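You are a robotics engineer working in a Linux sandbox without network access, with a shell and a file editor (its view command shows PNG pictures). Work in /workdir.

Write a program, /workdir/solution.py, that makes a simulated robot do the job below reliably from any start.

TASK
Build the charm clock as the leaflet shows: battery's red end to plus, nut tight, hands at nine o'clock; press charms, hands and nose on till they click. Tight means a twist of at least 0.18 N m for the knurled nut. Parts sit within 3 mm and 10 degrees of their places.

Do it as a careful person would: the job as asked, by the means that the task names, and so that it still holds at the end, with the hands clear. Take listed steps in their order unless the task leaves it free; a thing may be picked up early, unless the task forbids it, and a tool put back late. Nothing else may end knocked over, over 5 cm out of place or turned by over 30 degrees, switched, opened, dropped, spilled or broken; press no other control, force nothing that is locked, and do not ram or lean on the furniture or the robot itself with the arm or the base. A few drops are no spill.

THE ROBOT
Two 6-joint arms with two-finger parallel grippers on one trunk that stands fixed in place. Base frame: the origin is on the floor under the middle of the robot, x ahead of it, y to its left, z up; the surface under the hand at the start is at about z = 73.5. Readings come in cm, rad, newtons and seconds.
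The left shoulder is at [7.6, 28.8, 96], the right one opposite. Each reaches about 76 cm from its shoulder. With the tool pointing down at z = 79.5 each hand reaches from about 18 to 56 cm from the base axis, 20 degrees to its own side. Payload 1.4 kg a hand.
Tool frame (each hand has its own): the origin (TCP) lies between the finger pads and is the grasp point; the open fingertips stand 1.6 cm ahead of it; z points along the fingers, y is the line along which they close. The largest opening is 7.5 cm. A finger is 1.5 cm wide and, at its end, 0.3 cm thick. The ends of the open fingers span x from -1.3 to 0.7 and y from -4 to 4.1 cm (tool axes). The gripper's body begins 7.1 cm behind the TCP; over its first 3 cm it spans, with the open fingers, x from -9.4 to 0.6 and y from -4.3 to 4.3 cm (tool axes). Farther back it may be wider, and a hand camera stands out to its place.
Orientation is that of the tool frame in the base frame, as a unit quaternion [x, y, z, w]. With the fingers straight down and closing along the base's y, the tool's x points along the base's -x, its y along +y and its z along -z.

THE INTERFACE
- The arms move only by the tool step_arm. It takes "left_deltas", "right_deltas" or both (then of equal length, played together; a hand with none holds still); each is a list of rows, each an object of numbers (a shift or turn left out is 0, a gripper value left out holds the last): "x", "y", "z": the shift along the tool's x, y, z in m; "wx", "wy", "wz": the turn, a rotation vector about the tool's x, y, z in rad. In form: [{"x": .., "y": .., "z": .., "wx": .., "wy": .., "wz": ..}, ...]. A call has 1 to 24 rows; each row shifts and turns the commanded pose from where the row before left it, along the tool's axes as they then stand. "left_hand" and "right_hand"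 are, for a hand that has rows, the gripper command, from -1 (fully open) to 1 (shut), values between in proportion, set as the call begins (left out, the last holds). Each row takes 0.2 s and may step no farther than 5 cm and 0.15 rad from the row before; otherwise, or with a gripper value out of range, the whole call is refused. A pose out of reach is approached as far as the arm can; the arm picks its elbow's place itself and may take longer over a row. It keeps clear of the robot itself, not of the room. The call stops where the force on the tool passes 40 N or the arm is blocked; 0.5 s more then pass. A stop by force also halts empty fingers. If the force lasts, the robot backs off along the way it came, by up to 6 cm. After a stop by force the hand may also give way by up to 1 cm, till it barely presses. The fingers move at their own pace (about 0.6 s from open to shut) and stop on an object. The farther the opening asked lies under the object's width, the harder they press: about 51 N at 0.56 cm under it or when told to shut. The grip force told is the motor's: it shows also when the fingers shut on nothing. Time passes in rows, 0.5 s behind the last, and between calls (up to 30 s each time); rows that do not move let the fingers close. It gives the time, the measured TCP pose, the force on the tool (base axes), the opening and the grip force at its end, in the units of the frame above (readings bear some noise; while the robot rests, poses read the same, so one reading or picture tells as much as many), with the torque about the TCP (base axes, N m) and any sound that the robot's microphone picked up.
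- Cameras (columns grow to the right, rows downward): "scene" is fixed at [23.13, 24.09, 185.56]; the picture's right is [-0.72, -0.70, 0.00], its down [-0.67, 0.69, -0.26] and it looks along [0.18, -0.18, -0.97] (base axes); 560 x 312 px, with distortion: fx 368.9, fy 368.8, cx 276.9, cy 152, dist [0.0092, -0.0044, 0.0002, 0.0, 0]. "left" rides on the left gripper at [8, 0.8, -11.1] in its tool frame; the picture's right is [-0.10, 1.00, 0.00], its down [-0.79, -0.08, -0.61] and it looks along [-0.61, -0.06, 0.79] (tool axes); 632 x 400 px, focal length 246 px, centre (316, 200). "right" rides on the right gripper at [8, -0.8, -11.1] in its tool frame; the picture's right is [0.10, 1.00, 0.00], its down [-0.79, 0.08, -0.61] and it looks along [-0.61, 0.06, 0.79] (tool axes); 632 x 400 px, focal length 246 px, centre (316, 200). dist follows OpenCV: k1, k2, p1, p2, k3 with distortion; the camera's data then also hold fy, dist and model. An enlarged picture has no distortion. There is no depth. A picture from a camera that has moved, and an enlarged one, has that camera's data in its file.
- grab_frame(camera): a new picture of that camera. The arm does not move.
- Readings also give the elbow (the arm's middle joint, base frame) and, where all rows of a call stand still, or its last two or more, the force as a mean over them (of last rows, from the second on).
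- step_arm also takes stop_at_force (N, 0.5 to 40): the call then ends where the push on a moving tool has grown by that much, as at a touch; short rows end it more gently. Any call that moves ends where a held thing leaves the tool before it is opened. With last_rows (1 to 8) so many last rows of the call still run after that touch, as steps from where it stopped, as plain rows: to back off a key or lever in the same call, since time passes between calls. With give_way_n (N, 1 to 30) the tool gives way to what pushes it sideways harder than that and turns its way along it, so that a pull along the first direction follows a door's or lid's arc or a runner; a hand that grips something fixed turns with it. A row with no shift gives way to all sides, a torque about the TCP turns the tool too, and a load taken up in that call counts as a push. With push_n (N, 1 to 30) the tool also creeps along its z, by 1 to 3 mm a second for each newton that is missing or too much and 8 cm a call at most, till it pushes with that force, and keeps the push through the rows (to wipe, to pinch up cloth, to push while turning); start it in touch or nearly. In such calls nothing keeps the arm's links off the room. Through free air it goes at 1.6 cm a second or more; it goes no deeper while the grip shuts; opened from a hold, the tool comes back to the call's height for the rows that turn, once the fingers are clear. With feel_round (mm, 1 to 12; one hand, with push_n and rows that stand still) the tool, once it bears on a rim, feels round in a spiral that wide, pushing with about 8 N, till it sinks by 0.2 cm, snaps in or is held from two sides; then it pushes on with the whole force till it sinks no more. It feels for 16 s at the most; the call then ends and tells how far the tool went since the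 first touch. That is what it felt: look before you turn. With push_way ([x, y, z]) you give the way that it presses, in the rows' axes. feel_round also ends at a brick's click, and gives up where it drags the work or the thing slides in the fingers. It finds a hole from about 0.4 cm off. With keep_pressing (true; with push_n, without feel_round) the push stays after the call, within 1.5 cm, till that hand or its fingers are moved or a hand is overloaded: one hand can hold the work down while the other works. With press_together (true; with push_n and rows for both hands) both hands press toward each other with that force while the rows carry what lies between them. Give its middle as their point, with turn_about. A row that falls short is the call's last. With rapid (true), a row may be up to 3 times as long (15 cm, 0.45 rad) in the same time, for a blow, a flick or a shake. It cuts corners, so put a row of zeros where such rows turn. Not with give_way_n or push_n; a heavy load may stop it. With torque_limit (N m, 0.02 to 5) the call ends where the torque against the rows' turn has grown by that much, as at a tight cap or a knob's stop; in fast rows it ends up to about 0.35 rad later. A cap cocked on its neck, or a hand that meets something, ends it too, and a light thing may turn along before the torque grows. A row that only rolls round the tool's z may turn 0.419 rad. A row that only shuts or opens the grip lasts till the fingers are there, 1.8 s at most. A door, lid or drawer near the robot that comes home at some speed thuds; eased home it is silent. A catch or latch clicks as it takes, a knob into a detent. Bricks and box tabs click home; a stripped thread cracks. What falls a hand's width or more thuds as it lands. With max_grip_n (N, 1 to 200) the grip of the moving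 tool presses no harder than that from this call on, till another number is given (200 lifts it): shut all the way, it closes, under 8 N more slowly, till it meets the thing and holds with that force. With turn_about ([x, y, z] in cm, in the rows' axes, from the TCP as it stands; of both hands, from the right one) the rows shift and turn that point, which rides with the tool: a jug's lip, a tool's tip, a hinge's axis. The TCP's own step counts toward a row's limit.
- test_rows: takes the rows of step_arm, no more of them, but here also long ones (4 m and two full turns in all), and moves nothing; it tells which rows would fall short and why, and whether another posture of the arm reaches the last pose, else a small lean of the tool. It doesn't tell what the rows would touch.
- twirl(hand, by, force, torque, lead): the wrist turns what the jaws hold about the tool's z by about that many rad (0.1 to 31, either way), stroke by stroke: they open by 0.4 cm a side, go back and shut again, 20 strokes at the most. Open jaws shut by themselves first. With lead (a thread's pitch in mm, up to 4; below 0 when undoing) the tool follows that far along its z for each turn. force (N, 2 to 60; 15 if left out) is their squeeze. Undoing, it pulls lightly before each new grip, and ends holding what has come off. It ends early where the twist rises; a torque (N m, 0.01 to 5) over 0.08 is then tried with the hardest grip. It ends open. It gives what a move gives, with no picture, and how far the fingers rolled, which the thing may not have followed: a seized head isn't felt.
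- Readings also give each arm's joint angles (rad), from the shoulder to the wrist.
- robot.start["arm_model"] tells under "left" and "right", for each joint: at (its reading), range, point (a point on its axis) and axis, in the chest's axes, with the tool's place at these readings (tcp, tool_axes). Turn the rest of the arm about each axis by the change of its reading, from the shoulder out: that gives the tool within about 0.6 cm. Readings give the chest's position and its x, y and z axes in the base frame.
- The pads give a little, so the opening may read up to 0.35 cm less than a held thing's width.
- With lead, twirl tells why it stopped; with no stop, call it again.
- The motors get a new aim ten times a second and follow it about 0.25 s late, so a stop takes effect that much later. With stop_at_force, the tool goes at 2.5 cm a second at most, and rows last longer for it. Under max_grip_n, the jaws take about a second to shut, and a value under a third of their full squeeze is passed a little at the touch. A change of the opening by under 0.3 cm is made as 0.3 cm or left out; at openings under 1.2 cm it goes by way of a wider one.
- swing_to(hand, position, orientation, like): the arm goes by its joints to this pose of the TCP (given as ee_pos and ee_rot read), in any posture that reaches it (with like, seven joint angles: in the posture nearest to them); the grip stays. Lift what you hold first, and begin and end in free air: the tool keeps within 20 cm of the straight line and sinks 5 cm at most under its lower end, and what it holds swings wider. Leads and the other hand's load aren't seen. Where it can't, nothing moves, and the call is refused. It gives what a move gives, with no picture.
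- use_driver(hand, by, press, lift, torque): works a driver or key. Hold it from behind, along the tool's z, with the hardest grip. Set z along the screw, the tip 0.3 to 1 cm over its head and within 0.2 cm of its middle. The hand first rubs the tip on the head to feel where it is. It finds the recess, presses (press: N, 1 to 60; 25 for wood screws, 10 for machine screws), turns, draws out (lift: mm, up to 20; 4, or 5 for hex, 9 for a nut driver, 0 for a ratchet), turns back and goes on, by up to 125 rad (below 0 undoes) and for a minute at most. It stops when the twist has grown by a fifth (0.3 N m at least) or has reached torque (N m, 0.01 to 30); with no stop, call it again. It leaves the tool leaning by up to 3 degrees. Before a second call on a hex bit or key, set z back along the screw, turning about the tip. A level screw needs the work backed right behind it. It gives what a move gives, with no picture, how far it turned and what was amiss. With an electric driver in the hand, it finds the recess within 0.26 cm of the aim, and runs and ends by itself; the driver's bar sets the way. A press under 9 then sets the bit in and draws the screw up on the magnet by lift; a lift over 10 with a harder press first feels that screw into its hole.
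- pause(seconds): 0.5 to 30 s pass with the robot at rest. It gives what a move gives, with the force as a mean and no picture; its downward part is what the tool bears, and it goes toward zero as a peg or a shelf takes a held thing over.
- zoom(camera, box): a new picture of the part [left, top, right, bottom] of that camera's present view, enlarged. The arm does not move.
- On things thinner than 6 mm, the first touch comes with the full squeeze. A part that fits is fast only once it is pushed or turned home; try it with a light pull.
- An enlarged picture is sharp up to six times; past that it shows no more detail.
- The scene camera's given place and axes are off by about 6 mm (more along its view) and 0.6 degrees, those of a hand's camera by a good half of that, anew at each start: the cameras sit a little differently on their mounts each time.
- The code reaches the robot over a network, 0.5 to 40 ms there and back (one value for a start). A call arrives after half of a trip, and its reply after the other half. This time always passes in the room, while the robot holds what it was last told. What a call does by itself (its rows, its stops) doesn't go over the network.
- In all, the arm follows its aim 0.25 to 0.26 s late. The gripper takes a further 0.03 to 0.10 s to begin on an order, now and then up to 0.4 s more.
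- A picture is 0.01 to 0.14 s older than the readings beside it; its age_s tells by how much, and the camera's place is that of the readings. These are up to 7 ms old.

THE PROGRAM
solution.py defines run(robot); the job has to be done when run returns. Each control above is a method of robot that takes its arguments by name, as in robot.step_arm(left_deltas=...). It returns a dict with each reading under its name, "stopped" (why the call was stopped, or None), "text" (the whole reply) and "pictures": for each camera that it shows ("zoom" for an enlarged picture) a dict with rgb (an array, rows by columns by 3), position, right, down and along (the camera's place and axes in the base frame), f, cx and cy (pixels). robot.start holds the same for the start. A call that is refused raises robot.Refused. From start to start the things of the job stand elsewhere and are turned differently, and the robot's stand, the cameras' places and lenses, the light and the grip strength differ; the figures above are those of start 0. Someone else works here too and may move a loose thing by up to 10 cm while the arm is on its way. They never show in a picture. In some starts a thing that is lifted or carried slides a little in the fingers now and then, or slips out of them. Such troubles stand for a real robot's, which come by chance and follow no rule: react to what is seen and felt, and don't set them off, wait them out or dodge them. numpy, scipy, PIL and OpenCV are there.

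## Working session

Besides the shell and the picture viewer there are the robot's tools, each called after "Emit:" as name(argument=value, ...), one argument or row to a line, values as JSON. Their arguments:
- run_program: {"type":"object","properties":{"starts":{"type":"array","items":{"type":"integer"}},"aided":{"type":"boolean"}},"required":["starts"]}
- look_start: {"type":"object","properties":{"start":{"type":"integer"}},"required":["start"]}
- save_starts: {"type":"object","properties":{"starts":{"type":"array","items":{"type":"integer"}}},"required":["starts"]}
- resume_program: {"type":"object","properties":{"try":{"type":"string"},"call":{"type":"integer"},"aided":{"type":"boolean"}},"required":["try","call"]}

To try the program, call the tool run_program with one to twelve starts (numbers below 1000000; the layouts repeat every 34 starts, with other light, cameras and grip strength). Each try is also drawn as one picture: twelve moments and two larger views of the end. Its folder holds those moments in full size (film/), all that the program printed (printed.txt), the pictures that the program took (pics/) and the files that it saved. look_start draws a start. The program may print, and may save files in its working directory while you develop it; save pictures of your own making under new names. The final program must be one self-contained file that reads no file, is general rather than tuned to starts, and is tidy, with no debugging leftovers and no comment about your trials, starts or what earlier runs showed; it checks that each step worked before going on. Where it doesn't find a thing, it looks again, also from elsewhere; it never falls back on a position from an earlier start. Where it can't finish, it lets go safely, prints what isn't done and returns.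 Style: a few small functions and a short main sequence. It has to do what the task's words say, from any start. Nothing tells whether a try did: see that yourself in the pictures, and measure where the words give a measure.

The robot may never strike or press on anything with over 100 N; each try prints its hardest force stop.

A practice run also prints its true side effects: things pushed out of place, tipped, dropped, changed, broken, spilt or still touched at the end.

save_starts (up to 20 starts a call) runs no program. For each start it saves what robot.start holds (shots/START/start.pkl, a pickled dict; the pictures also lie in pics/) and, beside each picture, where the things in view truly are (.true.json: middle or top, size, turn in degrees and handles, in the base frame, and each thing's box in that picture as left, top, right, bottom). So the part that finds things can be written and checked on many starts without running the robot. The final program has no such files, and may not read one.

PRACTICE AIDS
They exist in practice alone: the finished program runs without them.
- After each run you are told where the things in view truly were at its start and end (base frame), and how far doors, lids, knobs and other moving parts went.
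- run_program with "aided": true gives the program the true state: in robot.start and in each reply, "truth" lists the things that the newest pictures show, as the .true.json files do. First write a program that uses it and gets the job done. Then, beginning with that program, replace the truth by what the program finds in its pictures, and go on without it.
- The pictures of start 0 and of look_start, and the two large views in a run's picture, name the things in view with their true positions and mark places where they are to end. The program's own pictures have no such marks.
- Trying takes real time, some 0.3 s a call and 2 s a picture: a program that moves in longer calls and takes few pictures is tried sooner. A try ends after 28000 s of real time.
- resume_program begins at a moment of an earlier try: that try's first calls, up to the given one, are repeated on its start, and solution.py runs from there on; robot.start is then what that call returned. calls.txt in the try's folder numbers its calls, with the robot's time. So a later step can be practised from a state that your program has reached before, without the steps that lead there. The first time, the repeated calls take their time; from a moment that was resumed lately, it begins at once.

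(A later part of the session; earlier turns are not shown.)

```bash
cd /workdir; cat src/a_geometry.py src/b_models.py src/c_vision.py
```

```text
"""Builds the charm clock in the leaflet's order: battery, dial, nut, bears, hearts, stars, hands, nose.

Parts are found by matching solid models to the pictures. Each arm calibrates itself on the clock's base,
and every fit is steered by the hand camera. Lengths are in cm, poses are 4 x 4 matrices in the base frame.
"""
from collections import namedtuple
from dataclasses import dataclass

import cv2
import numpy as np
from numpy.linalg import inv, norm
from scipy import ndimage
from scipy.optimize import least_squares
from scipy.spatial.transform import Rotation

TABLE = 73.5
# The beam that carries the arms overhangs the table.
BEAM_FRONT, BEAM_BOTTOM, BEAM_TOP, POST_RADIUS = 16.1, 79.0, 86.8, 6.3


class Trouble(Exception):
    """A step did not work out."""


# ---------------------------------------------------------------- geometry

def turn(axis, angle):
    """Pose(s) that turn about the x, y or z axis (0, 1, 2)."""
    angle = np.asarray(angle, float)
    pose = np.tile(np.eye(4), angle.shape + (1, 1))
    i, j = (axis + 1) % 3, (axis + 2) % 3
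    pose[..., i, i] = pose[..., j, j] = np.cos(angle)
    pose[..., j, i], pose[..., i, j] = np.sin(angle), -np.sin(angle)
    return pose


def shift(x=0.0, y=0.0, z=0.0):
    pose = np.eye(4)
    pose[:3, 3] = x, y, z
    return pose


def flat(x, y, z, yaw):
    return shift(x, y, z) @ turn(2, yaw)


def twist(six):
    """The pose for a shift and a rotation vector."""
    pose = shift(*six[:3])
    pose[:3, :3] = Rotation.from_rotvec(six[3:]).as_matrix()
    return pose


def untwist(pose):
    return np.concatenate([pose[..., :3, 3], Rotation.from_matrix(pose[..., :3, :3]).as_rotvec()], -1)


def carry(pose, points):
    """Points moved by one pose, or by each of many."""
    if pose.ndim == 2:
        return np.asarray(points) @ pose[:3, :3].T + pose[:3, 3]
    return np.asarray(points) @ pose[..., :3, :3].swapaxes(-1, -2) + pose[..., None, :3, 3]


def yaw_of(pose):
    return np.arctan2(pose[1, 0] - pose[0, 1], pose[0, 0] + pose[1, 1])


def lean_of(pose):
    return np.arccos(np.clip(pose[2, 2], -1, 1))


def apart(a, b):
    return norm(a[:2, 3] - b[:2, 3])


# ---------------------------------------------------------------- solid models
# A model is a list of layers, painted in order. A layer is a union of convex point clouds of one colour.

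Layer = namedtuple('Layer', 'colour pieces traced', defaults=[True])

MAT, WOOD, TAN, BLACK = (150, 175, 150), (206, 174, 119), (248, 220, 155), (59, 58, 54)
GOLD, WHITE, ROSE, IRIS = (192, 157, 66), (258, 260, 234), (278, 196, 198), (100, 160, 212)
RED, GREEN, BLUE, YELLOW, PINK = (215, 45, 65), (80, 152, 85), (56, 128, 207), (245, 215, 70), (240, 165, 192)
BASE_TOP, DIAL_SEAT, DIAL_FACE, MUZZLE_TOP, RIM_HEIGHT = 1.14, 3.06, 0.6, 1.69, 0.28
SHAFT = ((0.394, 5.56), (0.304, 6.35), (0.217, 7.35), (0.141, 8.22))
BATTERY_Y, RING = -5.58, 8.3
# Sections through a finger: tool z, least and greatest x, thickness.
FINGER = np.array([[1.6, -0.39, 0.49, 0.24], [1.48, -0.75, 0.615, 0.275],
                   [-1.15, -2.67, 0.615, 0.75], [-5.2, -5.45, 0.615, 2.44]])


def oval(a, b=None, x=0.0, y=0.0, power=1.0, count=32):
    angle = np.arange(count) * 2 * np.pi / count
    unit = np.c_[np.cos(angle), np.sin(angle)]
    return np.sign(unit) * abs(unit) ** power * [a, b or a] + [x, y]


def prism(outline, *heights):
    return np.vstack([np.c_[outline, np.full(len(outline), z)] for z in heights])


def block(x0, x1, y0, y1, *heights):
    return prism([[x0, y0], [x1, y0], [x1, y1], [x0, y1]], *heights)


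def lathe(*profile, x=0.0, y=0.0, count=32):
    return np.vstack([prism(oval(r, r, x, y, count=count), z) for r, z in profile])


def bevelled(outline, low, high, bevel):
    outline = np.asarray(outline, float)
    along = np.roll(outline, -1, 0) - np.roll(outline, 1, 0)
    outward = along[:, ::-1] * [1, -1] / norm(along, axis=1, keepdims=True) * bevel
    return np.vstack([prism(outline - (1 - np.cos(a)) * outward, low + bevel * (1 - np.sin(a)), high - bevel * (1 - np.sin(a)))
                      for a in np.radians([0, 25, 50, 90])])


def mirrored(half):
    return np.vstack([half, np.multiply(half[::-1], [-1, 1])])


def pair(piece):
    return [piece, piece * [-1, 1, 1]]


def moved(model, pose):
    return [layer._replace(pieces=[carry(pose, piece) for piece in layer.pieces]) for layer in model]


def points_of(model):
    return np.vstack([piece for layer in model for piece in layer.pieces])


def shaft_model(low):
    lows = [low] + [top for _, top in SHAFT]
    colours = ((163, 140, 66), (150, 148, 128), (163, 140, 66), (137, 135, 110))
    return [Layer(colour, [lathe((r, max(z, low)), (r, top))])
            for colour, z, (r, top) in zip(colours, lows, SHAFT) if top > low]


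def base_model():
    top, y = BASE_TOP, BATTERY_Y
    corners = np.vstack([oval(0.3, 0.3, i, j, count=12) for i in (-2.49, 2.49) for j in (-2.49, 2.49)])
    black = [bevelled(cv2.convexHull(corners.astype(np.float32))[:, 0], top, DIAL_SEAT, 0.29)]
    black += pair(lathe((0.78, top), (0.78, DIAL_SEAT), x=3.6, y=3.0))
    black += pair(lathe((0.48, top), (0.48, 3.78), (0.29, 3.97), x=3.6, y=3.0))
    black += pair(block(2.63, 2.91, y - 1.06, y + 1.06, top, 2.0))
    for side in (-1, 1):
        black += pair(block(1.32, 2.91, y + side * 0.78, y + side * 1.06, top, 2.0))
    posts = [lathe((0.6, top), (0.6, DIAL_SEAT), x=i, y=j) for i in (-5.9, 5.9) for j in (-5.9, 5.9)]
    minus, plus = pair(block(-4.21, -3.36, y - 0.09, y + 0.09, top))
    return [Layer(WOOD, [lathe((9.37, 0), (9.37, top), count=96)]),
            Layer((191, 80, 62), [plus, block(3.69, 3.88, y - 0.42, y + 0.42, top)]), Layer(BLACK, [minus]),
            Layer(WOOD, posts, False), Layer(BLACK, black)] + shaft_model(DIAL_SEAT)


def dial_model():
    face, disc = DIAL_FACE, oval(10.56, count=120)
    brow = pair(prism([[0, 0], [10.2, 2.8], [9.9, 5.6], [5.7, 9.7], [4.0, 9.8]], 0, face))
    ears = pair(prism(oval(2.6, 2.6, 8.05, 8.05), 0, face))
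    return [Layer(TAN, [prism(np.vstack([disc[55:], disc[:6]]), 0, face), prism(disc[23:38], 0, face)]),
            Layer(TAN, brow + ears + [prism(np.vstack([disc[23:38] * 0.99, [[-8, 0], [8, 0]]]), face)], False),
            Layer(ROSE, pair(prism(oval(1.3, 1.3, 8.49, 8.49), face)) + pair(prism(oval(1.11, 0.81, 4.4, -1.6), face))),
            Layer(WHITE, pair(prism(oval(1.41, 1.11, 3.6, 3.0), face))),
            Layer(IRIS, pair(prism(oval(0.85, 0.85, 3.6, 3.0), face))),
            Layer(BLACK, pair(prism(oval(0.56, 0.56, 3.6, 3.0), face)), False),
            Layer(WHITE, [lathe((2.28, face), (2.28, MUZZLE_TOP), count=64)]),
            Layer(BLACK, [lathe((0.43, MUZZLE_TOP))])]


def bear_model(colour):
    head = mirrored([[0.02, -1.22], [0.42, -1.21], [0.84, -1.12], [1.2, -0.94], [1.46, -0.69], [1.57, -0.39],
                     [1.615, -0.08], [1.56, 0.21], [1.46, 0.52], [1.23, 0.79], [0.87, 0.98], [0.42, 1.04], [0.02, 1.07]])
    top = 1.11
    body = [bevelled(head, 0, top, 0.125)] + pair(bevelled(oval(0.46, 0.52, 1.153, 0.868, count=24), 0, top, 0.125))
    spots = pair(prism(oval(0.217, 0.217, 1.197, 1.012), top)) + pair(prism(oval(0.28, 0.237, 1.062, -0.46), top))
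    return [Layer(colour, body), Layer((245, 215, 220), spots),
            Layer(WHITE, pair(prism(oval(0.386, 0.266, 0.686, 0.175), top))),
            Layer(IRIS, pair(prism(oval(0.17, 0.25, 0.686, 0.175), top)), False)]


def heart_model():
    half = [[-0.03, -1.27], [0.09, -1.26], [0.31, -1.12], [0.64, -0.78], [0.96, -0.47], [1.19, -0.2], [1.32, 0.04],
            [1.4, 0.325], [1.38, 0.64], [1.21, 0.91], [0.95, 1.1], [0.625, 1.105], [0.355, 0.98], [0.145, 0.83],
            [0.045, 0.6], [-0.4, -0.1], [-0.3, -0.9]]
    return [Layer(PINK, pair(bevelled(half, 0, 1.11, 0.125)))]


def star_model():
    flanks = [[0.45, 0], [0.405, 0.8], [0.126, 1.38], [0.044, 1.472], [0.01, 1.502]], [[0.5, 0], [0.589, 0.6], [0.317, 0.95]]
    rays = [bevelled(mirrored(flank), 0, 1.085, 0.1) for flank in flanks]
    return [Layer(GOLD, [carry(turn(2, k * 2 * np.pi / 5), ray) for k in range(5) for ray in rays])]


def hand_model(colour, length, half_width, hole):
    blade = mirrored([[half_width, 0.3], [half_width, length - 0.77], [0.001, length]])
    return [Layer(colour, [prism(blade, 0.035, 0.18), lathe((0.742, 0), (0.742, 0.8))]),
            Layer(tuple(np.multiply(colour, 0.4)), [lathe((hole, 0.8))], False)]


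def nose_model():
    angle = np.radians(np.arange(0, 91, 15))
    return [Layer((75, 48, 42), [lathe((0.89, 0), *zip(0.42 + 0.47 * np.cos(angle), 0.94 + 0.4 * np.sin(angle)))])]


def battery_model():
    cell = [Layer(GREEN, [lathe((0.69, -2.45), (0.69, 1.33))]), Layer((175, 60, 52), [lathe((0.69, 1.33), (0.69, 2.45))])]
    return moved(cell, shift(z=0.7) @ turn(1, np.pi / 2))


def finger_model(opening):
    """The fingers and the gripper's body in the tool frame."""
    def slab(*levels):
        return np.vstack([block(x0, x1, opening / 2, opening / 2 + thick, z) for z, x0, x1, thick in levels])
    tip, root = slab(*FINGER[:3]), slab(*FINGER[2:])
    return [Layer(BLACK, [tip, tip * [1, -1, 1], root, root * [1, -1, 1]]),
            Layer(BLACK, [block(-9.4, 1.0, -6.5, 6.5, -6.6, -11)], False)]


# A grip: the heading across the jaws and its middle in the part's frame, the width there, the fingertips' height,
# and a cost (from 3 up it only serves to fetch the part).
Grip = namedtuple('Grip', 'heading x y width tip cost')
# A kind of part. Charms have a least height for the fingertips, which must stay above the rims on the dial.
# A fallen part is a kind of its own, with its stance and the kind that it becomes when it is tipped forward.
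Kind = namedtuple('Kind', 'model symmetry grips least_tip stance tips_to', defaults=[-1.0, np.eye(4), None])


def both_ways(*grips):
    return [grip._replace(heading=np.radians(grip.heading + half)) for grip in grips for half in (0, 180)]


def any_way(width, tip, cost, y=0.0):
    return both_ways(*[Grip(heading, 0, y, width, tip, cost) for heading in range(0, 180, 15)])


BEAR_GRIPS = both_ways(Grip(90, 0, 0.1, 3.17, 0.6, 0), Grip(0, 0, -0.1, 2.33, 0.6, 0.5)) + any_way(3.3, 0.3, 4)
HEART_GRIPS = both_ways(Grip(135, 0.28, 0.04, 2.4, 0.6, 0), Grip(45, -0.28, 0.04, 2.4, 0.6, 0),
                        Grip(90, 0, 0.4, 2.8, 0.6, 0.7)) + any_way(2.7, 0.3, 4, 0.1)
STAR_GRIPS = both_ways(*[Grip(90 + a, -0.46 * np.sin(np.radians(a)), 0.46 * np.cos(np.radians(a)), 2.85, 0.6, 0)
                         for a in range(0, 360, 72)])
HAND_GRIPS = both_ways(*[Grip(90 + a, 0, 0, 1.48, 0.25, abs(a) / 30) for a in (-20, -10, 0, 10, 20)]) + any_way(1.48, 0.28, 3)
BATTERY_GRIPS = both_ways(Grip(0, 0, 0, 1.38, 0.3, 0), Grip(90, 0, 0, 4.9, 0.3, 3),
                          *[Grip(a, 0, 0, 2.0, 0.3, 3 + abs(a) / 20) for a in (-45, -30, -15, 15, 30, 45)])
KINDS = {
    'base': Kind(base_model(), 1, []),
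    'dial': Kind(dial_model(), 1, any_way(4.56, 0.9, 0)),
    'battery': Kind(battery_model(), 1, BATTERY_GRIPS),
    'nut': Kind([Layer(GOLD, [lathe((1.255, 0), (1.255, 0.9), count=48)]), Layer((70, 55, 25), [lathe((0.425, 0.9))])],
                24, any_way(2.5, 0.3, 0)),
    'green bear': Kind(bear_model(GREEN), 1, BEAR_GRIPS, 0.43),
    'blue bear': Kind(bear_model(BLUE), 1, BEAR_GRIPS, 0.43),
    'yellow bear': Kind(bear_model(YELLOW), 1, BEAR_GRIPS, 0.43),
    'red bear': Kind(bear_model(RED), 1, BEAR_GRIPS, 0.43),
    'heart': Kind(heart_model(), 1, HEART_GRIPS, 0.43),
    'star': Kind(star_model(), 5, STAR_GRIPS, 0.43),
    'hour hand': Kind(hand_model((54, 53, 50), 4.19, 0.395, 0.31), 1, HAND_GRIPS),
    'minute hand': Kind(hand_model((66, 118, 195), 6.15, 0.274, 0.23), 1, HAND_GRIPS),
    'nose': Kind(nose_model(), 24, any_way(1.74, 0.35, 0)),
}
SMALL_PARTS = list(KINDS)[2:]


def fallen_kind(part, rotation, heading, symmetry, tips_to):
    """The kind for a part that lies turned by this rotation, and is to be tipped toward that heading."""
    body = KINDS[part].model[:1]
    stance = rotation @ shift(z=-points_of(body)[:, 2].max() / 2)
    points = carry(stance, points_of(body))
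    low, high = points.min(0), points.max(0)
    (x, y, _), (width, depth, _) = (low + high) / 2, high - low
    grips = [Grip(np.radians(heading), x, min(high[1] - 0.9, 0), width, 0.4, 0)]
    grips += both_ways(Grip(90, x, 0, width, 0.4, 3), Grip(0, x, y, depth, 0.4, 3))
    stance = shift(z=-low[2]) @ stance
    return Kind(moved(body, stance), symmetry, grips, stance=stance, tips_to=tips_to)


def fallen_kinds(part, *sides):
    """The ways in which a dropped part may lie: on its edge with one of these sides (degrees round it) down, or face down."""
    kinds = {f'{part}, on side {side}': fallen_kind(part, turn(0, np.pi / 2) @ turn(2, np.radians(-90 - side)), 90,
                                                   2 if side % 180 == 90 and part != 'nose' else 1, part) for side in sides}
    if part != 'nut':
        kinds[f'{part}, face down'] = fallen_kind(part, turn(1, np.pi), sides[0], KINDS[part].symmetry, next(iter(kinds)))
    return kinds


for fallen in [('nut', 90), ('nose', 90), ('star', 270), ('heart', 90, 225, 315),
               *[(name, 90, 270, 0, 180) for name in SMALL_PARTS if 'bear' in name]]:
    KINDS.update(fallen_kinds(*fallen))


def part_of(name):
    return name.split(',')[0]


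@dataclass(eq=False)
class Thing:
    """A thing, with the share of its outline and the likeness of its colours where it was seen."""
    name: str
    pose: np.ndarray
    share: float = 0.0
    likeness: float = 0.0

    @property
    def part(self):
        return part_of(self.name)

    @property
    def fallen(self):
        return self.name != self.part

    @property
    def score(self):
        return self.share + self.likeness - 0.1 * self.fallen

    @property
    def model(self):
        return KINDS[self.name].model

    @property
    def layers(self):
        return moved(self.model, self.pose)

    @property
    def middle(self):
        points = points_of(self.model)
        return carry(self.pose, (points.min(0) + points.max(0)) / 2)

    @property
    def radius(self):
        return norm(points_of(self.model)[:, :2], axis=1).max()

    def overlaps(self, other):
        return norm((self.middle - other.middle)[:2]) < 2.2

    def turns(self):
        """The poses in which it looks the same as now."""
        symmetry = KINDS[self.name].symmetry
        return self.pose @ turn(2, np.arange(symmetry) * 2 * np.pi / symmetry)


# ---------------------------------------------------------------- the leaflet

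# A step: the part, its place on the base, how far above that it may first touch and where it rests unpressed,
# whether it has to click, and from how far aside it still finds its way in.
Step = namedtuple('Step', 'name place entry rest clicks slack', defaults=[0.8])


def charm(name, hour):
    angle = hour * np.pi / 6
    return Step(name, shift(RING * np.sin(angle), RING * np.cos(angle), DIAL_SEAT + DIAL_FACE), RIM_HEIGHT, 0, True, 0.19)
< truncated lines 351-384 >
...4):
    return (1 - share) * np.asarray(colour) + share * np.array(WHITE)


def bleached(colour):
    """A colour in glare so strong that the light ones are overexposed."""
    return glaring(colour, 0.7 * (np.max(colour, -1, keepdims=True) / 245) ** 2)


class Picture:
    """A picture, with the layers that stand in front of whatever is looked for."""

    def __init__(self, rgb, focal, centre, camera, screens=()):
        self.rgb, self.focal, self.centre, self.camera = rgb, focal, np.asarray(centre, float), camera
        self.screens = list(screens)
        self.size = np.array(rgb.shape[1::-1])
        self.smooth = cv2.GaussianBlur(rgb.astype(np.float32), (0, 0), 0.7)
        self.tone = tone(self.smooth)

    def project(self, points):
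        local = (np.asarray(points) - self.camera[:3, 3]) @ self.camera[:3, :3]
        return self.centre + self.focal * local[..., :2] / np.maximum(local[..., 2:], 0.3)

    def on_plane(self, pixels, z):
        rays = np.insert((pixels - self.centre) / self.focal, 2, 1, axis=-1) @ self.camera[:3, :3].T
        return self.camera[:3, 3] + rays * (z - self.camera[2, 3]) / np.minimum(rays[..., 2:], -1e-3)

    def scale(self, point):
        """Pixels for a centimetre at this point."""
        return self.focal / max((point - self.camera[:3, 3]) @ self.camera[:3, 2], 0.3)

    @property
    def nearest(self):
        """The least x on the table that the beam does not hide."""
        x, _, z = self.camera[:3, 3]
        shares = np.minimum((np.array([BEAM_BOTTOM, BEAM_TOP]) - TABLE) / max(z - TABLE, 1), 0.99)
        return max(*(BEAM_FRONT + 0.2 - shares * x) / (1 - shares), 11)

    def paint(self, layers):
        """A map of the layer on top at each pixel, and the outlines of the traced pieces."""
        labels, outlines = np.full(self.size[::-1], -1, np.int16), []
        for index, layer in enumerate(layers):
            for piece in layer.pieces:
                pixels = self.project(piece)
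                if (pixels.max(0) > 0).all() and (pixels.min(0) < self.size).all():
                    hull = cv2.convexHull(pixels.astype(np.float32), returnPoints=False)[:, 0]
                    cv2.fillConvexPoly(labels, np.round((pixels[hull] - 0.5) * 16).astype(np.int32), index, shift=4)
                    if layer.traced:
                        outlines.append((index, piece[hull], pixels[hull]))
        return labels, outlines


def camera_pose(data):
    pose = shift(*data['position'])
    pose[:3, :3] = Rotation.from_matrix(np.c_[data['right'], data['down'], data['along']]).as_matrix()
    return pose


def outline_samples(picture, layers, own):
    """Points on the visible outlines of the layers in the range own, with normals and the colours on both sides."""
    labels, outlines = picture.paint(layers)
    rows = [np.zeros((0, 6))]
    for index, corners, pixels in outlines:
        if index in own:
            sides = np.roll(pixels, -1, 0) - pixels
            lengths = norm(sides, axis=1) + 1e-9
            ends = np.cumsum(lengths)
            marks = np.arange(2, ends[-1], 4)
            i = np.searchsorted(ends, marks)
            share = ((ends[i] - marks) / lengths[i])[:, None]
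            rows.append(np.c_[corners[i] * share + np.roll(corners, -1, 0)[i] * (1 - share),
                              sides[i, ::-1] * [1, -1] / lengths[i, None], np.full(len(i), index)])
    rows = np.vstack(rows)
    pixels = picture.project(rows[:, :3])
    inside = ((pixels > 4) & (pixels < picture.size - 4)).all(1) & (rows[:, 0] > picture.nearest)
    rows, pixels = rows[inside], pixels[inside]
    inner, outer = (labels[tuple((pixels + step * rows[:, 3:5]).astype(int).T[::-1])] for step in (-1.3, 1.6))
    colours = np.array([layer.colour for layer in layers] + [MAT], float)
    seen = (inner == rows[:, 5]) & (outer < inner) & (colours[inner] != colours[outer]).any(1)
    return rows[seen, :3], rows[seen, 3:5], colours[inner[seen]], colours[outer[seen]]


def find_edges(picture, pixels, normals, inner, outer, reach):
    """Along each normal: where the colour changes from inner to outer, and how well it does."""
    steps = np.arange(-reach - 2, reach + 2.01, 0.5)
    path = pixels[:, None] + steps[:, None] * normals[:, None] - 0.5
    across = normals[:, None, ::-1] * [-1.2, 1.2]

    def sample(image):
        return sum(cv2.remap(image, (path + k * across).astype(np.float32), None, cv2.INTER_LINEAR,
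                             borderMode=cv2.BORDER_REPLICATE) for k in (-1, 0, 1)) / 3

    tones, scores = sample(picture.tone), []
    change = tones[:, :-8] - tones[:, 8:]
    for colour in (inner, shaded(inner, outer), glaring(inner), bleached(inner)):
        wanted = (tone(colour) - tone(outer))[:, None]
        size = norm(wanted, axis=2) + 1e-6
        along = (change * wanted).sum(2) / size
        aside = np.sqrt(np.maximum((change ** 2).sum(2) - along ** 2, 0))
        scores.append((np.minimum(along, 1.2 * size + 0.2 * along) - 0.7 * aside) / size)
    score = np.max(scores, 0)
    row, best = np.arange(len(pixels)), np.argmax(score * (1 - 0.3 * (steps[4:-4] / reach) ** 2), 1)
    ramp = sample(picture.smooth)[row[:, None], best[:, None] + np.arange(9)]
    span = (ramp[:, 0] - ramp[:, 8])[:, None]
    share = np.clip(((ramp - ramp[:, 8:]) * span).sum(2) / ((span ** 2).sum(2) + 1e-6), -0.2, 1.2)
    offset = steps[best] + 0.5 * (share.sum(1) - 0.5)
    return pixels + offset[:, None] * normals, np.clip((score[row, best] - 0.15) / 0.3, 0, 1)


def refine(picture, model, prior, spread, reach=0.3, behind=(), before=None, start=None):
    """Fits a model's outlines to the picture. Returns its pose and the share of the outline that was found."""
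    behind, before = list(behind), picture.screens if before is None else list(before)
    own = range(len(behind), len(behind) + len(model))
    stiffness = 1 / np.square(spread)
    six = np.zeros(6) if start is None else untwist(inv(prior) @ start)
    widest = np.clip(reach * picture.scale(prior[:3, 3]), 4, 40)
    for pixel_reach in np.geomspace(widest, 3, int(2 + widest ** 0.5)).round():
        pose = prior @ twist(six)
        points, normals, inner, outer = outline_samples(picture, behind + moved(model, pose) + before, own)
        if len(points) < 12:
            return pose, 0.0
        edges, trust = find_edges(picture, picture.project(points), normals, inner, outer, pixel_reach)
        points = carry(inv(pose), points)

        def misfit(values):
            return ((picture.project(carry(prior @ twist(values), points)) - edges) * normals).sum(1)

        for tolerance in np.maximum(0.6, pixel_reach / 3 * 0.75 ** np.arange(4)):
            error = misfit(six)
            slope = np.stack([(misfit(six + 1e-4 * unit) - error) / 1e-4 for unit in np.eye(6)], 1)
            weight = trust / (1 + (error / tolerance) ** 2) ** 2 / (3 * tolerance) ** 2
            six = six - np.linalg.solve(slope.T @ (slope * weight[:, None]) + np.diag(stiffness),
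                                        slope.T @ (weight * error) + stiffness * six)
    return prior @ twist(six), float(np.mean(trust * (abs(misfit(six)) < 1.5)))


def against_mat(picture):
    """The picture with the mat's light and shade evened out, a mask of the bare mat, and one of the open view."""
    grid = np.dstack(np.meshgrid(*(np.arange(n) + 0.5 for n in picture.size)))
    places = picture.on_plane(grid, TABLE)
    screened = (picture.paint(picture.screens)[0] >= 0).astype(np.uint8)
    view = (cv2.dilate(screened, np.ones((5, 5), np.uint8)) == 0) & (places[..., 0] > picture.nearest)
    hue = picture.tone - picture.tone.mean(2, keepdims=True)
    mat_hue = tone(MAT) - tone(MAT).mean()
    mat = view & (norm(hue - mat_hue, axis=2) < 0.2) & (hue[..., 1] - hue[..., 0] > 0) & (hue[..., 1] > 0.03)
    mat &= (abs(places[..., 0] - 48) < 34) & (abs(places[..., 1]) < 65)
    if mat.sum() < 500:
        return picture.smooth, mat, view
    local = np.median(picture.smooth[mat], axis=0) * np.ones_like(picture.smooth)
    scale = picture.scale(np.median(places[mat], axis=0))
    for blur in (8, 3, 1.5):
        even = picture.smooth / local * MAT
        if blur < 8:
            mat = view & (norm(tone(even) - tone(MAT), axis=2) < 0.15)
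        small = cv2.resize(np.dstack([picture.smooth, np.ones(mat.shape)]) * mat[..., None], None, fx=0.125, fy=0.125,
                           interpolation=cv2.INTER_AREA)
        sums = cv2.resize(cv2.GaussianBlur(small, (0, 0), blur * scale / 8), tuple(map(int, picture.size)))
        local = (sums[..., :3] + 0.02 * local) / (sums[..., 3:] + 0.02)
    even = (picture.smooth / local * MAT).astype(np.float32)
    return even, view & (norm(tone(even) - tone(MAT), axis=2) < 0.17), view


def erased(picture, even, layers):
    """The evened picture with bare mat wherever it shows what these layers lead one to expect."""
    labels, tones, result = picture.paint(layers)[0], tone(even), even.copy()
    for index in np.unique(labels[labels >= 0]):
        near = cv2.dilate((labels == index).astype(np.uint8), np.ones((7, 7), np.uint8)) > 0
        near[near] = unlike(tones[near], layers[index].colour) < 0.3
        result[near] = MAT
    return result


def colour_votes(patch, valid, model):
    """For each pixel: how much more it is like each layer than like the mat, and how far it is unlike the mat."""
    tones, gains = tone(patch), []
    from_mat = norm(tones - tone(MAT), axis=2)
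    for layer in model:
        off = unlike(tones, layer.colour)
        gains.append(((from_mat - off) / (from_mat + off + 0.05) * valid).astype(np.float32))
    return gains, (np.clip(from_mat / 0.2 - 0.6, 0, 1) * valid).astype(np.float32)


def best_shift(labels, gains, clutter):
    """Where a drawing agrees best with these votes, and how well."""
    body = (labels >= 0).astype(np.float32)
    fringe = cv2.dilate(body, np.ones((7, 7), np.uint8)) - cv2.dilate(body, np.ones((3, 3), np.uint8))
    total = sum(cv2.matchTemplate(gain, (labels == index).astype(np.float32), cv2.TM_CCORR) for index, gain in enumerate(gains))
    _, score, _, at = cv2.minMaxLoc((total - 0.5 * cv2.matchTemplate(clutter, fringe, cv2.TM_CCORR)) / (body.sum() + 1))
    return np.array(at), score


def match(picture, even, view, name, place, slack, yaws=None):
    """Slides and turns a coloured drawing of the part over the picture. Returns the likeliest poses, with scores."""
    model, symmetry = KINDS[name].model, KINDS[name].symmetry
    points = points_of(model)
    middle = (points.min(0) + points.max(0)) / 2
    radius = norm(points - middle, axis=1).max()
    place = np.r_[place[:2], place[2] + middle[2]]
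    pixels = picture.project(place + prism(oval(radius), -middle[2], middle[2]))
    zoom = min(1.0, (34 + 3 * radius) / np.ptp(pixels, axis=0).max())
    pad = int(slack * picture.scale(place) * zoom) + 1
    corner, size = pixels.min(0) - 4 / zoom, np.ceil(np.ptp(pixels, axis=0) * zoom).astype(int) + 9
    warp = np.c_[np.eye(2) * zoom, pad - (corner - 0.5) * zoom - 0.5]
    patch, valid = (cv2.warpAffine(cv2.GaussianBlur(image, (0, 0), 0.3 / zoom), warp, tuple(map(int, size + 2 * pad)))
                    for image in (even, view.astype(np.float32)))
    gains, clutter = colour_votes(patch, valid > 0.9, model)
    canvas = Picture(np.zeros((*size[::-1], 3)), picture.focal * zoom, (picture.centre - corner) * zoom, picture.camera)
    found = []
    for yaw in np.radians(np.arange(0, 360 / symmetry, 15 if symmetry > 5 else 10)) if yaws is None else yaws:
        pose = flat(*place, yaw) @ shift(*-middle)
        at, score = best_shift(canvas.paint(moved(model, pose))[0], gains, clutter)
        moved_to = picture.on_plane(picture.project(place) + (at - pad) / zoom, place[2])
        found.append(Thing(name, shift(*(moved_to - place)) @ pose, likeness=score))
    scores = np.array([thing.score for thing in found])
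    peaks = (scores >= ndimage.maximum_filter1d(scores, 5, mode='wrap')) & (scores > scores.max() - 0.1)
    return [found[index] for index in np.argsort(-scores) if peaks[index]][:4]


def unlike(tones, colour):
    """How far tones are from a colour in light, in shade, overexposed or in glare."""
    looks = [colour, shaded(colour, MAT), np.multiply(colour, 0.6), np.minimum(glaring(colour, 0.25), [190, 205, 195]),
             np.minimum(bleached(colour), [235, 255, 235]), *(glaring(colour, share) for share in (0.12, 0.25, 0.4, 0.65, 1))]
    return (norm(tones[..., None, :] - tone(looks), axis=-1) + np.array([0, 3, 3, 6, 6, 2, 4, 5, 9, 12]) / 100).min(-1)


def blobs(picture, even, mat, view):
    """Patches that stand out from the mat: the place on the table, the area in cm2 and the tones of each."""
    solid = cv2.morphologyEx((view & ~mat).astype(np.uint8), cv2.MORPH_OPEN, np.ones((2, 2), np.uint8))
    count, labels, stats, centres = cv2.connectedComponentsWithStats(solid)
    for index in range(1, count):
        place = picture.on_plane(centres[index] + 0.5, TABLE + 0.5) - [0, 0, 0.5]
        if stats[index, 4] > 25 and 12 < place[0] < 82 and abs(place[1]) < 68:
            yield place, stats[index, 4] / picture.scale(place) ** 2, tone(even[labels == index])


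def identify(picture, even, view, name, place, slack, spread, reach, yaws=None, behind=()):
    """The best fit of a kind of thing near a place."""
    best = Thing(name, shift(*place))
    for guess in match(picture, even, view, name, place, slack, yaws):
        nearby = yaw_of(guess.pose) + np.radians([-5, 0, 5])
        guess = match(picture, even, view, name, np.r_[guess.middle[:2], place[2]], 0.3 * slack + 0.2, nearby)[0]
        if guess.likeness > 0.05:
            fit = Thing(name, *refine(picture, guess.model, guess.pose, spread, reach, behind), guess.likeness)
            best = max(best, fit, key=lambda thing: thing.score)
    return best


def in_view(picture, view, thing):
    """Whether a thing lies inside the picture and is not much hidden."""
    pixels = picture.project(points_of(thing.layers))
    return ndimage.map_coordinates(view.astype(float), pixels.T[::-1], order=0).mean() > 0.75


def spot(picture, names):
    """The small parts that lie on the mat in this picture. Less is asked of bears, as glare can wash out their markings."""
    even, mat, view = against_mat(picture)
    found = []
    for place, area, tones in blobs(picture, even, mat, view):
        if 1.0 < area < 30:
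            fits = [identify(picture, even, view, name, place, 0.8 if area < 12 else 2.5, LYING, 0.2)
                    for name in names if np.mean(unlike(tones, KINDS[name].model[0].colour) < 0.3) > 0.25]
            for thing in sorted(fits, key=lambda fit: -fit.score):
                share, score = (0.42, 0.55) if thing.name.endswith('bear') else (0.5, 0.8)
                sure = thing.share > share and thing.score > score and in_view(picture, view, thing)
                if sure and not any(map(thing.overlaps, found)):
                    found.append(thing)
    return found
```

```bash
cd /workdir; sed -n 268,289p src/b_models.py; sed -n 1,18p src/c_vision.py; cat src/d_arm.py src/e_calibrate.py
```

```text
# whether it has to click, and from how far aside it still finds its way in.
Step = namedtuple('Step', 'name place entry rest clicks slack', defaults=[0.8])


def charm(name, hour):
    angle = hour * np.pi / 6
    return Step(name, shift(RING * np.sin(angle), RING * np.cos(angle), DIAL_SEAT + DIAL_FACE), RIM_HEIGHT, 0, True, 0.19)


def on_shaft(name, height, rest, clicks, yaw=0.0):
    return Step(name, flat(0, 0, height, yaw), SHAFT[-1][1] - height, rest, clicks)


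STEPS = [Step('battery', shift(0, BATTERY_Y, BASE_TOP), 0.9, 0.45, True),
         on_shaft('dial', DIAL_SEAT, 0, False), on_shaft('nut', DIAL_SEAT + MUZZLE_TOP, 0.45, False),
         charm('green bear', 9), charm('blue bear', 6), charm('yellow bear', 3), charm('red bear', 12),
         *[charm('heart', hour) for hour in (11, 1, 5, 7)], *[charm('star', hour) for hour in (10, 2, 4, 8)],
         on_shaft('hour hand', 5.9, 0, True, np.pi / 2), on_shaft('minute hand', 6.8, 0, True),
         on_shaft('nose', 7.7, 0, True)]
FINISHED = [layer for step in STEPS for layer in Thing(step.name, step.place).layers]


# ---------------------------------------------------------------- vision

LYING, LEANING = (0.3, 0.3, 0.4, 0.01, 0.01, 0.15), (0.5, 0.5, 0.8, 0.15, 0.15, 0.15)


def tone(rgb):
    """Colour as logarithms, with brightness counting little, so that light and shade matter less."""
    rgb = np.asarray(rgb, np.float32)
    logs = np.log(np.maximum(rgb, 0.2 * rgb.max(-1, keepdims=True)) + 6)
    return logs - 0.7 * logs.mean(-1, keepdims=True)


def shaded(colour, beside):
    """The colour of a side face, which is darker and mirrors what lies beside it."""
    beside = np.asarray(beside, float)
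    return np.asarray(colour) * 0.5 * (beside / beside.mean(-1, keepdims=True)) ** 0.8


# ---------------------------------------------------------------- the arms

SHOULDERS = {'left': shift(6, 30, 96), 'right': shift(6, -30, 96)}
UPPER_ARM, FOREARM, FOREARM_BEND, WRIST = 26.4, np.hypot(24.5, 6), np.arctan2(6, 24.5), 7.4
FLANGE = turn(1, np.pi) @ shift(4.4, 0, 16.63)
LOWEST = np.array([-2.0, -1.5, FOREARM_BEND + 0.15, -1.5, -1.45, -2.0])
HIGHEST = np.array([2.0, 2.0, 2.9, 1.5, 1.45, 2.0])
FRICTION_LAG, LOADED_LAG = np.array([7, 4, 6, 6, 6.5, 6]) / 1000, np.array([0, 9, 0, 0, 0, 0]) / 1000
BACKLASH = np.array([2.7, 0, 0, 0, 1, 0.5]) / 1000
STIFFNESS = np.array([80, 80, 80, 10, 10, 10]) * 100
WIDE_OPEN, FINGERTIP, PAD = 7.5, 1.6, np.array([-0.05, 0, 1.25])
HOVER, CRUISE = 4.0, TABLE + 11
# The camera, the gripper's body and the fingertips, in the tool frame, and the outline of them all.
CAMERA = np.vstack([block(7.2, 10.2, -2.2, 2.2, -12.4), block(7.2, 8.7, -2.2, 2.2, -10.2), block(2, 5, -2, 2, -10)])
BODY, TIPS = block(-9.4, 1, -5, 5, -7.1), block(-0.6, 0.6, -2.6, 2.6, FINGERTIP)
OUTLINE = np.vstack([CAMERA, *np.linspace(TIPS, BODY, 9)])


def forward(shoulder, joints):
    """The tool's pose(s) for six joint angles."""
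    q = np.moveaxis(joints, -1, 0)
    return (shoulder @ turn(2, q[0]) @ shift(2) @ turn(1, q[1]) @ shift(z=UPPER_ARM) @ turn(1, q[2])
            @ shift(-6, 0, 24.5) @ turn(1, q[3]) @ shift(z=WRIST) @ turn(1, -np.pi) @ turn(0, q[4]) @ turn(2, q[5]) @ FLANGE)


def inverse(shoulder, pose, least_bend=0.0):
    """The joint angles for the tool's pose(s). Where that is too far, the arm stretches toward it."""
    wrist = inv(shoulder) @ pose @ inv(FLANGE)
    swing = np.arctan2(wrist[..., 1, 3], wrist[..., 0, 3])
    m = turn(2, -swing) @ wrist
    dip = np.pi + np.arctan2(m[..., 0, 2], m[..., 2, 2])
    out, up = m[..., 0, 3] - 2 - WRIST * np.sin(dip), m[..., 2, 3] - WRIST * np.cos(dip)
    cosine = (out ** 2 + up ** 2 - UPPER_ARM ** 2 - FOREARM ** 2) / (2 * UPPER_ARM * FOREARM)
    bend = np.arccos(np.clip(cosine, -1, np.cos(least_bend)))
    lift = np.arctan2(out, up) - np.arctan2(FOREARM * np.sin(bend), UPPER_ARM + FOREARM * np.cos(bend))
    return np.stack([swing, lift, bend + FOREARM_BEND, dip - lift - bend - FOREARM_BEND,
                     np.arcsin(np.clip(-m[..., 1, 2], -1, 1)), np.arctan2(m[..., 1, 0], m[..., 1, 1])], -1)


def pointing(heading, pitch):
    """The tool's turn: fingers down, leaning forward by pitch, the camera looking along heading."""
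    return turn(2, heading) @ turn(1, np.pi - np.asarray(pitch))


def hand_points(opening):
    """Points on the fingers, the gripper's body and its camera, in the tool frame."""
    points = [CAMERA, BODY]
    for z in (1.6, 1.4, 1.0, 0.5, 0, -1, -2, -3, -4, -5.2):
        back, front, thick = (np.interp(-z, -FINGER[:, 0], column) for column in FINGER.T[1:])
        points.append([(x, side * (opening / 2 + y), z)
                       for x in np.linspace(back, front, 5) for y in (0, thick) for side in (-1, 1)])
    return np.vstack(points)


def clearance(poses):
    """How far the hand stays from the beam and from the arms' posts. Under the beam it needs room to rise a little."""
    x, y, z = np.moveaxis(carry(poses, OUTLINE), -1, 0)
    beam = np.maximum.reduce([x - BEAM_FRONT, z - BEAM_TOP, BEAM_BOTTOM - 0.7 - z])
    return np.minimum(beam, np.hypot(x - 6, abs(y) - 30) - POST_RADIUS).min(-1)


def above(poses, height=HOVER):
    """The pose(s) raised, and near the beam also drawn away from it, so that the hand is free and its camera can see."""
    poses = shift(z=height) @ poses
    poses[..., 0, 3] += 1.5 * np.maximum(BEAM_FRONT + 6 - poses[..., 0, 3], 0)
    return poses


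def as_rows(poses):
    steps = [untwist(inv(a) @ b) * [0.01, 0.01, 0.01, 1, 1, 1] for a, b in zip(poses, poses[1:])]
    return [dict(zip(('x', 'y', 'z', 'wx', 'wy', 'wz'), map(float, step))) for step in steps]


class Arm:
    """One arm with its camera. Its joints and poses are the true ones: the readings, corrected by the calibration."""

    def __init__(self, robot, side):
        self.robot, self.side, self.shoulder = robot, side, SHOULDERS[side]
        self.offsets, self.sag, self.reading = np.zeros(6), np.zeros(2), None
        self.lag = self.load = np.zeros(6)
        self.clicked = False
        self.note(robot.start)
        data = robot.start['pictures'][side]
        self.given_lens = self.lens = inv(self.pose) @ camera_pose(data)
        self.focal, self.centre, self.size = data['f'], (data['cx'], data['cy']), np.array(data['rgb'].shape[1::-1])

    def note(self, reply):
        pose = shift(*reply[self.side + '_ee_pos'])
        pose[:3, :3] = Rotation.from_quat(reply[self.side + '_ee_rot']).as_matrix()
        motors = inverse(SHOULDERS[self.side], pose)
        self.reading = motors if self.reading is None else np.clip(self.reading, motors - BACKLASH, motors + BACKLASH)
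        self.opening, self.torque, self.reply = reply[self.side + '_width'], reply[self.side + '_wrist_torque'][2], reply
        self.listen(reply)

    def listen(self, reply):
        self.clicked |= any(sound in str(reply.get('heard')) for sound in ('snap', 'click'))
        return reply

    def errors(self, joints):
        """What the true joint angles have more than the readings."""
        errors = np.zeros_like(joints) + self.offsets
        errors[..., 1] += self.sag[0] * (np.sin(joints[..., 1]) - 0.5)
        errors[..., 3] += self.sag[1] * np.sin(joints[..., 1:4].sum(-1))
        return errors

    @property
    def joints(self):
        return self.reading + self.errors(self.reading)

    @property
    def pose(self):
        return forward(self.shoulder, self.joints)

    def margin(self, poses):
        """How far (rad) the joints stay from their limits at the pose(s); below 0 it is out of reach.

        The elbow's room counts less, as a stretched arm is unsteady. A centimetre to the robot's body counts as 0.1 rad.
        """
        joints = inverse(self.shoulder, poses)
        reading = joints - self.errors(joints)
        room = np.minimum((np.minimum(reading, joints) - LOWEST) * [1, 1, 0.45, 1, 1, 1], HIGHEST - reading).min(-1)
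        return np.minimum(room, 0.1 * (0.2 + np.minimum(clearance(poses), clearance(forward(SHOULDERS[self.side], reading)))))

    def send(self, rows, opening=None, **options):
        """Plays rows. Tells whether they were cut short."""
        if opening is not None:
            options[self.side + '_hand'] = float(np.clip(1 - 2 * opening / WIDE_OPEN, -1, 1))
        self.note(self.robot.step_arm(**{self.side + '_deltas': rows}, **options))
        halted = bool(self.reply['stopped']) or 'out of reach' in self.reply['text']
        if halted or 'now the measured' in self.reply['text']:
            self.lag = self.load = np.zeros(6)
        log('step', self, rows=rows, options=options)  # DBG
        return halted

    def give(self, joints, push):
        """How far the aims must lie past these angles for the soft joints to press the fingers straight down."""
        steps = forward(self.shoulder, joints + 1e-4 * np.eye(6)) - forward(self.shoulder, joints)
        return -push * (steps @ np.r_[PAD, 1])[:, 2] / 1e-4 / STIFFNESS

    def follow(self, path, push=None, stride=4.0, rest=1, least=1, **options):
        """Goes through a list of joint angles. The last aim leads by as much as friction will hold each joint back.

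        With push (N, 0 too) the hand expects to bear on something, and presses down with that force.
        Tells whether the way was cut short.
        """
        path = np.vstack([self.reading, np.clip(path - self.errors(np.array(path)), LOWEST, HIGHEST)])
        last = path[-1] - path[-2]
        way, far = np.sign(last), abs(last) > 0.015
        friction = FRICTION_LAG + LOADED_LAG * abs(np.sin(path[-1, 1]))
        carried = self.lag if push is not None else np.clip(self.lag, -2.5 * friction, 2.5 * friction)
        slack = friction - carried * way
        loads = [self.load] + [self.give(joints, push or 0) for joints in path[1:]]
        aims = path + loads + np.array([self.lag] + [carried] * (len(path) - 1))
        aims[-1] += way * np.where(far, slack, np.maximum(slack, 0.001) * np.clip(abs(last) / 0.002, 0, 1) ** 2)
        rows = []
        for a, b in zip(aims, aims[1:]):
            poses = forward(self.shoulder, np.linspace(a, b, 9))
            length = sum(max(norm(six[:3]) / stride, norm(six[3:]) / 0.12) for six in map(untwist, inv(poses[:-1]) @ poses[1:]))
            count = max(int(max(length, abs(b - a)[:3].max() / 0.12)) + 1, least)
            rows += as_rows(forward(self.shoulder, np.linspace(a, b, count + 1)))
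        rows += [{'x': 0}] * rest
        for first in range(0, len(rows), 24):
            if self.send(rows[first:first + 24], **options):
                return True
        self.load, self.lag = loads[-1], aims[-1] - loads[-1] - self.reading
        if push is None:
            self.lag = np.where(far, friction * way, np.clip(self.lag, -2.5 * friction, 2.5 * friction))
        return False

    def press(self, push):
        """Presses down with a force from where the hand is."""
        self.follow([self.joints], push, stride=0.8, rest=2)

    def relax(self):
        """Takes back the aims' lead, so that nothing jumps when the fingers move."""
        aims = np.linspace(self.reading + self.lag + self.load, self.reading, 4)
        if not self.send(as_rows(forward(self.shoulder, aims))):
            self.lag, self.load = aims[-1] - self.reading, np.zeros(6)

    def line(self, pose):
        """Joint angles along the straight way from here to a pose."""
        start = self.pose
        way = untwist(inv(start) @ pose)
        count = int(max(norm(way[:3]) / 2, norm(way[3:]) / 0.1)) + 1
        return [inverse(self.shoulder, start @ twist(way * (k + 1) / count), 0.2) for k in range(count)]

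    def go(self, path, **options):
        if path and self.follow(path, **options) and (self.reply['stopped'] or abs(self.joints - path[-1]).max() > 0.06):
            raise Trouble(f'the {self.side} arm met something')

    def move(self, pose, **options):
        self.go(self.line(pose), **options)

    def lift(self, height=HOVER):
        self.move(above(self.pose, height), least=2, rest=2)

    def come_down(self, pose, **options):
        """Goes to a pose from just above it, so that friction holds the joints back in a known way."""
        self.move(shift(z=1.0) @ pose, least=3, **options)
        self.move(pose, least=4, rest=3)

    def come_round(self, pose):
        """Comes down to a pose, and once or twice more if the fingers end up too far from it."""
        for _ in range(3):
            self.come_down(pose)
            if norm(self.miss(pose) / [0.5, 0.5, 0.3]) < 1:
                break

    def miss(self, pose):
        """How far the finger pads are from where they would be at that pose."""
        return (self.pose - pose)[:3] @ np.r_[PAD, 1]

    def raised(self, joints, height):
        """The posture nearest to this one in which no part of the hand is below that height."""
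        for _ in range(4):
            pose = forward(self.shoulder, joints)
            missing = height - carry(pose, hand_points(WIDE_OPEN))[:, 2].min()
            if missing > 0.05:
                joints = inverse(self.shoulder, shift(z=missing) @ pose, 0.35)
                joints = np.clip(joints - self.offsets, LOWEST, HIGHEST) + self.offsets
        return joints

    def travel(self, pose, **options):
        """Goes up, across above everything on the table and if need be above the beam, and down to a pose."""
        start, goal = self.joints, inverse(self.shoulder, pose, 0.3)
        for cruise in (CRUISE, BEAM_TOP + 2):
            up, down = ([self.raised(joints, height) for height in np.linspace(TABLE, cruise, 4)[1:]] for joints in (start, goal))
            across = [self.raised(joints, cruise) for joints in np.linspace(up[-1], down[-1], 6)[1:-1]]
            if clearance(forward(self.shoulder, np.linspace(up[-1:] + across, across + down[-1:], 5))).min() > 2:
                break
        path = [start] + up + across + down[::-1] + [goal]
        self.go([b for a, b in zip(path, path[1:]) if norm(a - b) > 1e-3], rest=2, **options)

    def park(self):
        outward = np.sign(self.shoulder[1, 3])
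        pose = shift(20, 52 * outward, 98) @ pointing(outward, 0)
        if apart(self.pose, pose) > 3:
            self.travel(pose)

    def grip(self, opening, **options):
        before = self.reading
        if not self.send([{'x': 0}] * 3, opening, **options):
            self.lag = self.lag + before - self.reading

    def shut(self):
        """Shuts the fingers gently, so that nothing is flicked away, and then squeezes."""
        self.relax()
        self.grip(0, max_grip_n=6)
        self.grip(0, max_grip_n=200)

    def wait(self):
        self.send([{'x': 0}] * 4)

    def look(self, points=None, box=None):
        """A picture, enlarged to take in these points or that box."""
        camera = self.pose @ self.lens
        if points is not None:
            pixels = Picture(np.zeros((8, 8, 3)), self.focal, self.centre, camera).project(points)
            box = np.clip([pixels.min(0), pixels.max(0)], 0, self.size).ravel()
        if box is None:
            data = self.listen(self.robot.grab_frame(camera=self.side))['pictures'][self.side]
        else:
            half = self.size / 2 * np.clip(np.max(np.subtract(box[2:], box[:2]) / self.size), 1 / 5, 0.99)
            middle = np.clip(np.add(box[2:], box[:2]) / 2, half, self.size - half)
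            box = [*map(float, middle - half), *map(float, middle + half)]
            data = self.listen(self.robot.zoom(camera=self.side, box=box))['pictures']['zoom']
        log('pic', self, data=data)  # DBG
        return Picture(data['rgb'], data['f'], (data['cx'], data['cy']), camera, moved(finger_model(self.opening), self.pose))


# ---------------------------------------------------------------- calibration

def viewpoints(arm, place, count):
    """Well spread poses from which the hand camera sees a place clear of the fingers."""
    outward = np.arctan2(*(place - arm.shoulder[:3, 3])[1::-1])
    for distances in ((24, 29), (24, 29, 35, 42)):
        grid = np.meshgrid(outward + np.linspace(-1.5, 1.5, 11), np.linspace(-0.3, 0.75, 8), (-0.25, 0, 0.25), distances)
        heading, pitch, roll, distance = (axis.ravel() for axis in grid)
        poses = pointing(heading, pitch) @ turn(0, roll)
        sight = carry(arm.lens, distance[:, None] * [0, -0.3, 0.95])
        poses[:, :3, 3] = place - (poses[:, :3, :3] @ sight[..., None])[..., 0]
        hand = carry(poses, hand_points(WIDE_OPEN))
        poses = poses[(arm.margin(poses) > 0.14) & (hand[..., 2].min(1) > CRUISE + 1) & (hand[..., 0].min(1) > 20)]
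        if len(poses) > 35:
            break
    joints, chosen = inverse(arm.shoulder, poses) * [1, 1, 1, 1.5, 1.5, 0.7], [arm.joints]
    for _ in range(min(count, len(poses))):
        novelty = norm(joints[:, None] - chosen, axis=2).min(1)
        index = novelty.argmax() if len(chosen) > 1 else norm(joints - joints.mean(0), axis=1).argmin()
        chosen.append(joints[index])
        yield poses[index]


def around(thing, margin):
    """Points that enclose a thing with a margin."""
    points = points_of(thing.model)
    low, high = points.min(0), points.max(0)
    return carry(thing.pose, prism(oval(*(high - low)[:2] / 2 + margin, *(high + low)[:2] / 2), low[2], high[2]))


def find_large(picture, name, yaws=None, level=0.0):
    """The base or the dial in a picture whose camera pose may be some degrees off."""
    even, mat, view = against_mat(picture)
    fits = [identify(picture, even, view, name, place + [0, 0, level], 5, (3, 3, 3, 0.1, 0.1, 0.2), 1.2, yaws)
            for place, area, _ in blobs(picture, even, mat, view) if 120 < area < 900]
    log_text('large', name, [round(thing.share, 2) for thing in fits])  # DBG
    return max((thing for thing in fits if thing.share > 0.72), key=lambda thing: thing.score, default=None)


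# What is calibrated, as usual value and spread: joint offsets, sag, the shoulder's mount, the camera's mount.
USUAL = np.r_[np.zeros(6), 0.009, 0.01, 0, 0, -0.5, 0, -0.01, np.zeros(6)]
SPREAD = np.r_[0.01, 0.015, 0.015, 0.07, 0.04, 0.04, 0.005, 0.005, 3, 3, 0.6, 0.008, 0.008, [0.3] * 3, [0.006] * 3]


def adjust(arm, sightings, base, first):
    """Fits an arm's errors to its sightings of the base and of its own fingers. Returns each sighting's misfit.

    The first arm also places the base.
    """
    readings, bases, fingers = map(np.array, zip(*sightings))
    start, ahead = base.pose, np.array([0, 0.7, 1.3, 1.14, 0, 0])

    def misfit(values):
        own = USUAL + SPREAD * values[3:]
        arm.offsets, arm.sag, arm.lens = own[:6], own[6:8], twist(own[13:]) @ arm.given_lens
        arm.shoulder = SHOULDERS[arm.side] @ twist(np.r_[own[8:13], 0])
        base.pose = flat(*start[:2, 3] + values[:2] * first, TABLE, yaw_of(start) + values[2] * first)
        seen = inv(base.pose) @ forward(arm.shoulder, readings + arm.errors(readings)) @ arm.lens @ bases
        return np.r_[np.ravel(np.c_[untwist(seen) / [0.07, 0.07, 0.06, 0.003, 0.003, 0.003],
                                    untwist(arm.lens @ fingers) / [0.08, 0.04, 0.08, 0.02, 0.02, 0.01]]),
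                     (forward(arm.shoulder, ahead + arm.errors(ahead)) - forward(SHOULDERS[arm.side], ahead))[:2, 3] / 0.8,
                     values[:3] / 10, values[3:]]

    fit = least_squares(misfit, np.zeros(3 + len(USUAL)))
    fit = least_squares(misfit, fit.x, loss='soft_l1', f_scale=2)
    log_text('cal', len(sightings), np.sqrt(np.mean(fit.fun[:-24] ** 2)), base.pose[:2, 3], np.degrees(arm.offsets), fit.x[9:])  # DBG
    return norm(misfit(fit.x)[:12 * len(sightings)].reshape(-1, 12), axis=1)


def find_fingers(arm, picture):
    """Where a picture shows the fingers, and the share of their outline."""
    fits = []
    for step in np.vstack([np.zeros(3), np.eye(3), -np.eye(3)]):
        start = arm.pose @ shift(*0.8 * step)
        fits.append(refine(picture, finger_model(arm.opening), arm.pose, [1] * 3 + [0.02] * 3, 1.5, before=[], start=start))
        if fits[-1][1] > 0.8:
            break
    return max(fits, key=lambda fit: fit[1])


def calibrate(arm, base, first):
    """Calibrates an arm from several views of the base."""
    sightings = []
    for pose in viewpoints(arm, base.pose[:3, 3], 14):
        arm.travel(pose)
        arm.grip(WIDE_OPEN)
        tag('cal')  # DBG
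        jaws = carry(arm.pose, block(0, 0, -4.5, 4.5, -1, 2))
        picture = arm.look(np.vstack([around(base, 1.5 if len(sightings) > 1 else 5), jaws]))
        if len(sightings) > 1:
            seen = Thing('base', *refine(picture, base.model, base.pose, (1, 1, 1, 0.04, 0.04, 0.04), 1.2))
        else:
            seen = find_large(picture, 'base', yaw_of(base.pose) + np.array([-0.1, 0, 0.1]))
        fingers, share = find_fingers(arm, picture)
        log_text('seen', seen and seen.share, share)  # DBG
        if seen and seen.share > 0.68 and share > 0.65:
            sightings.append((arm.reading, *inv(picture.camera) @ [seen.pose, fingers]))
            misfits = adjust(arm, sightings, base, first)
            if len(sightings) > 5 and misfits.max() > 5:
                log_text('OUTLIER', misfits)  # DBG
                del sightings[misfits.argmax()]
                adjust(arm, sightings, base, first)
        if len(sightings) == 8:
            break
    if len(sightings) < 5:
        raise Trouble(f'the {arm.side} arm could not be calibrated')
```

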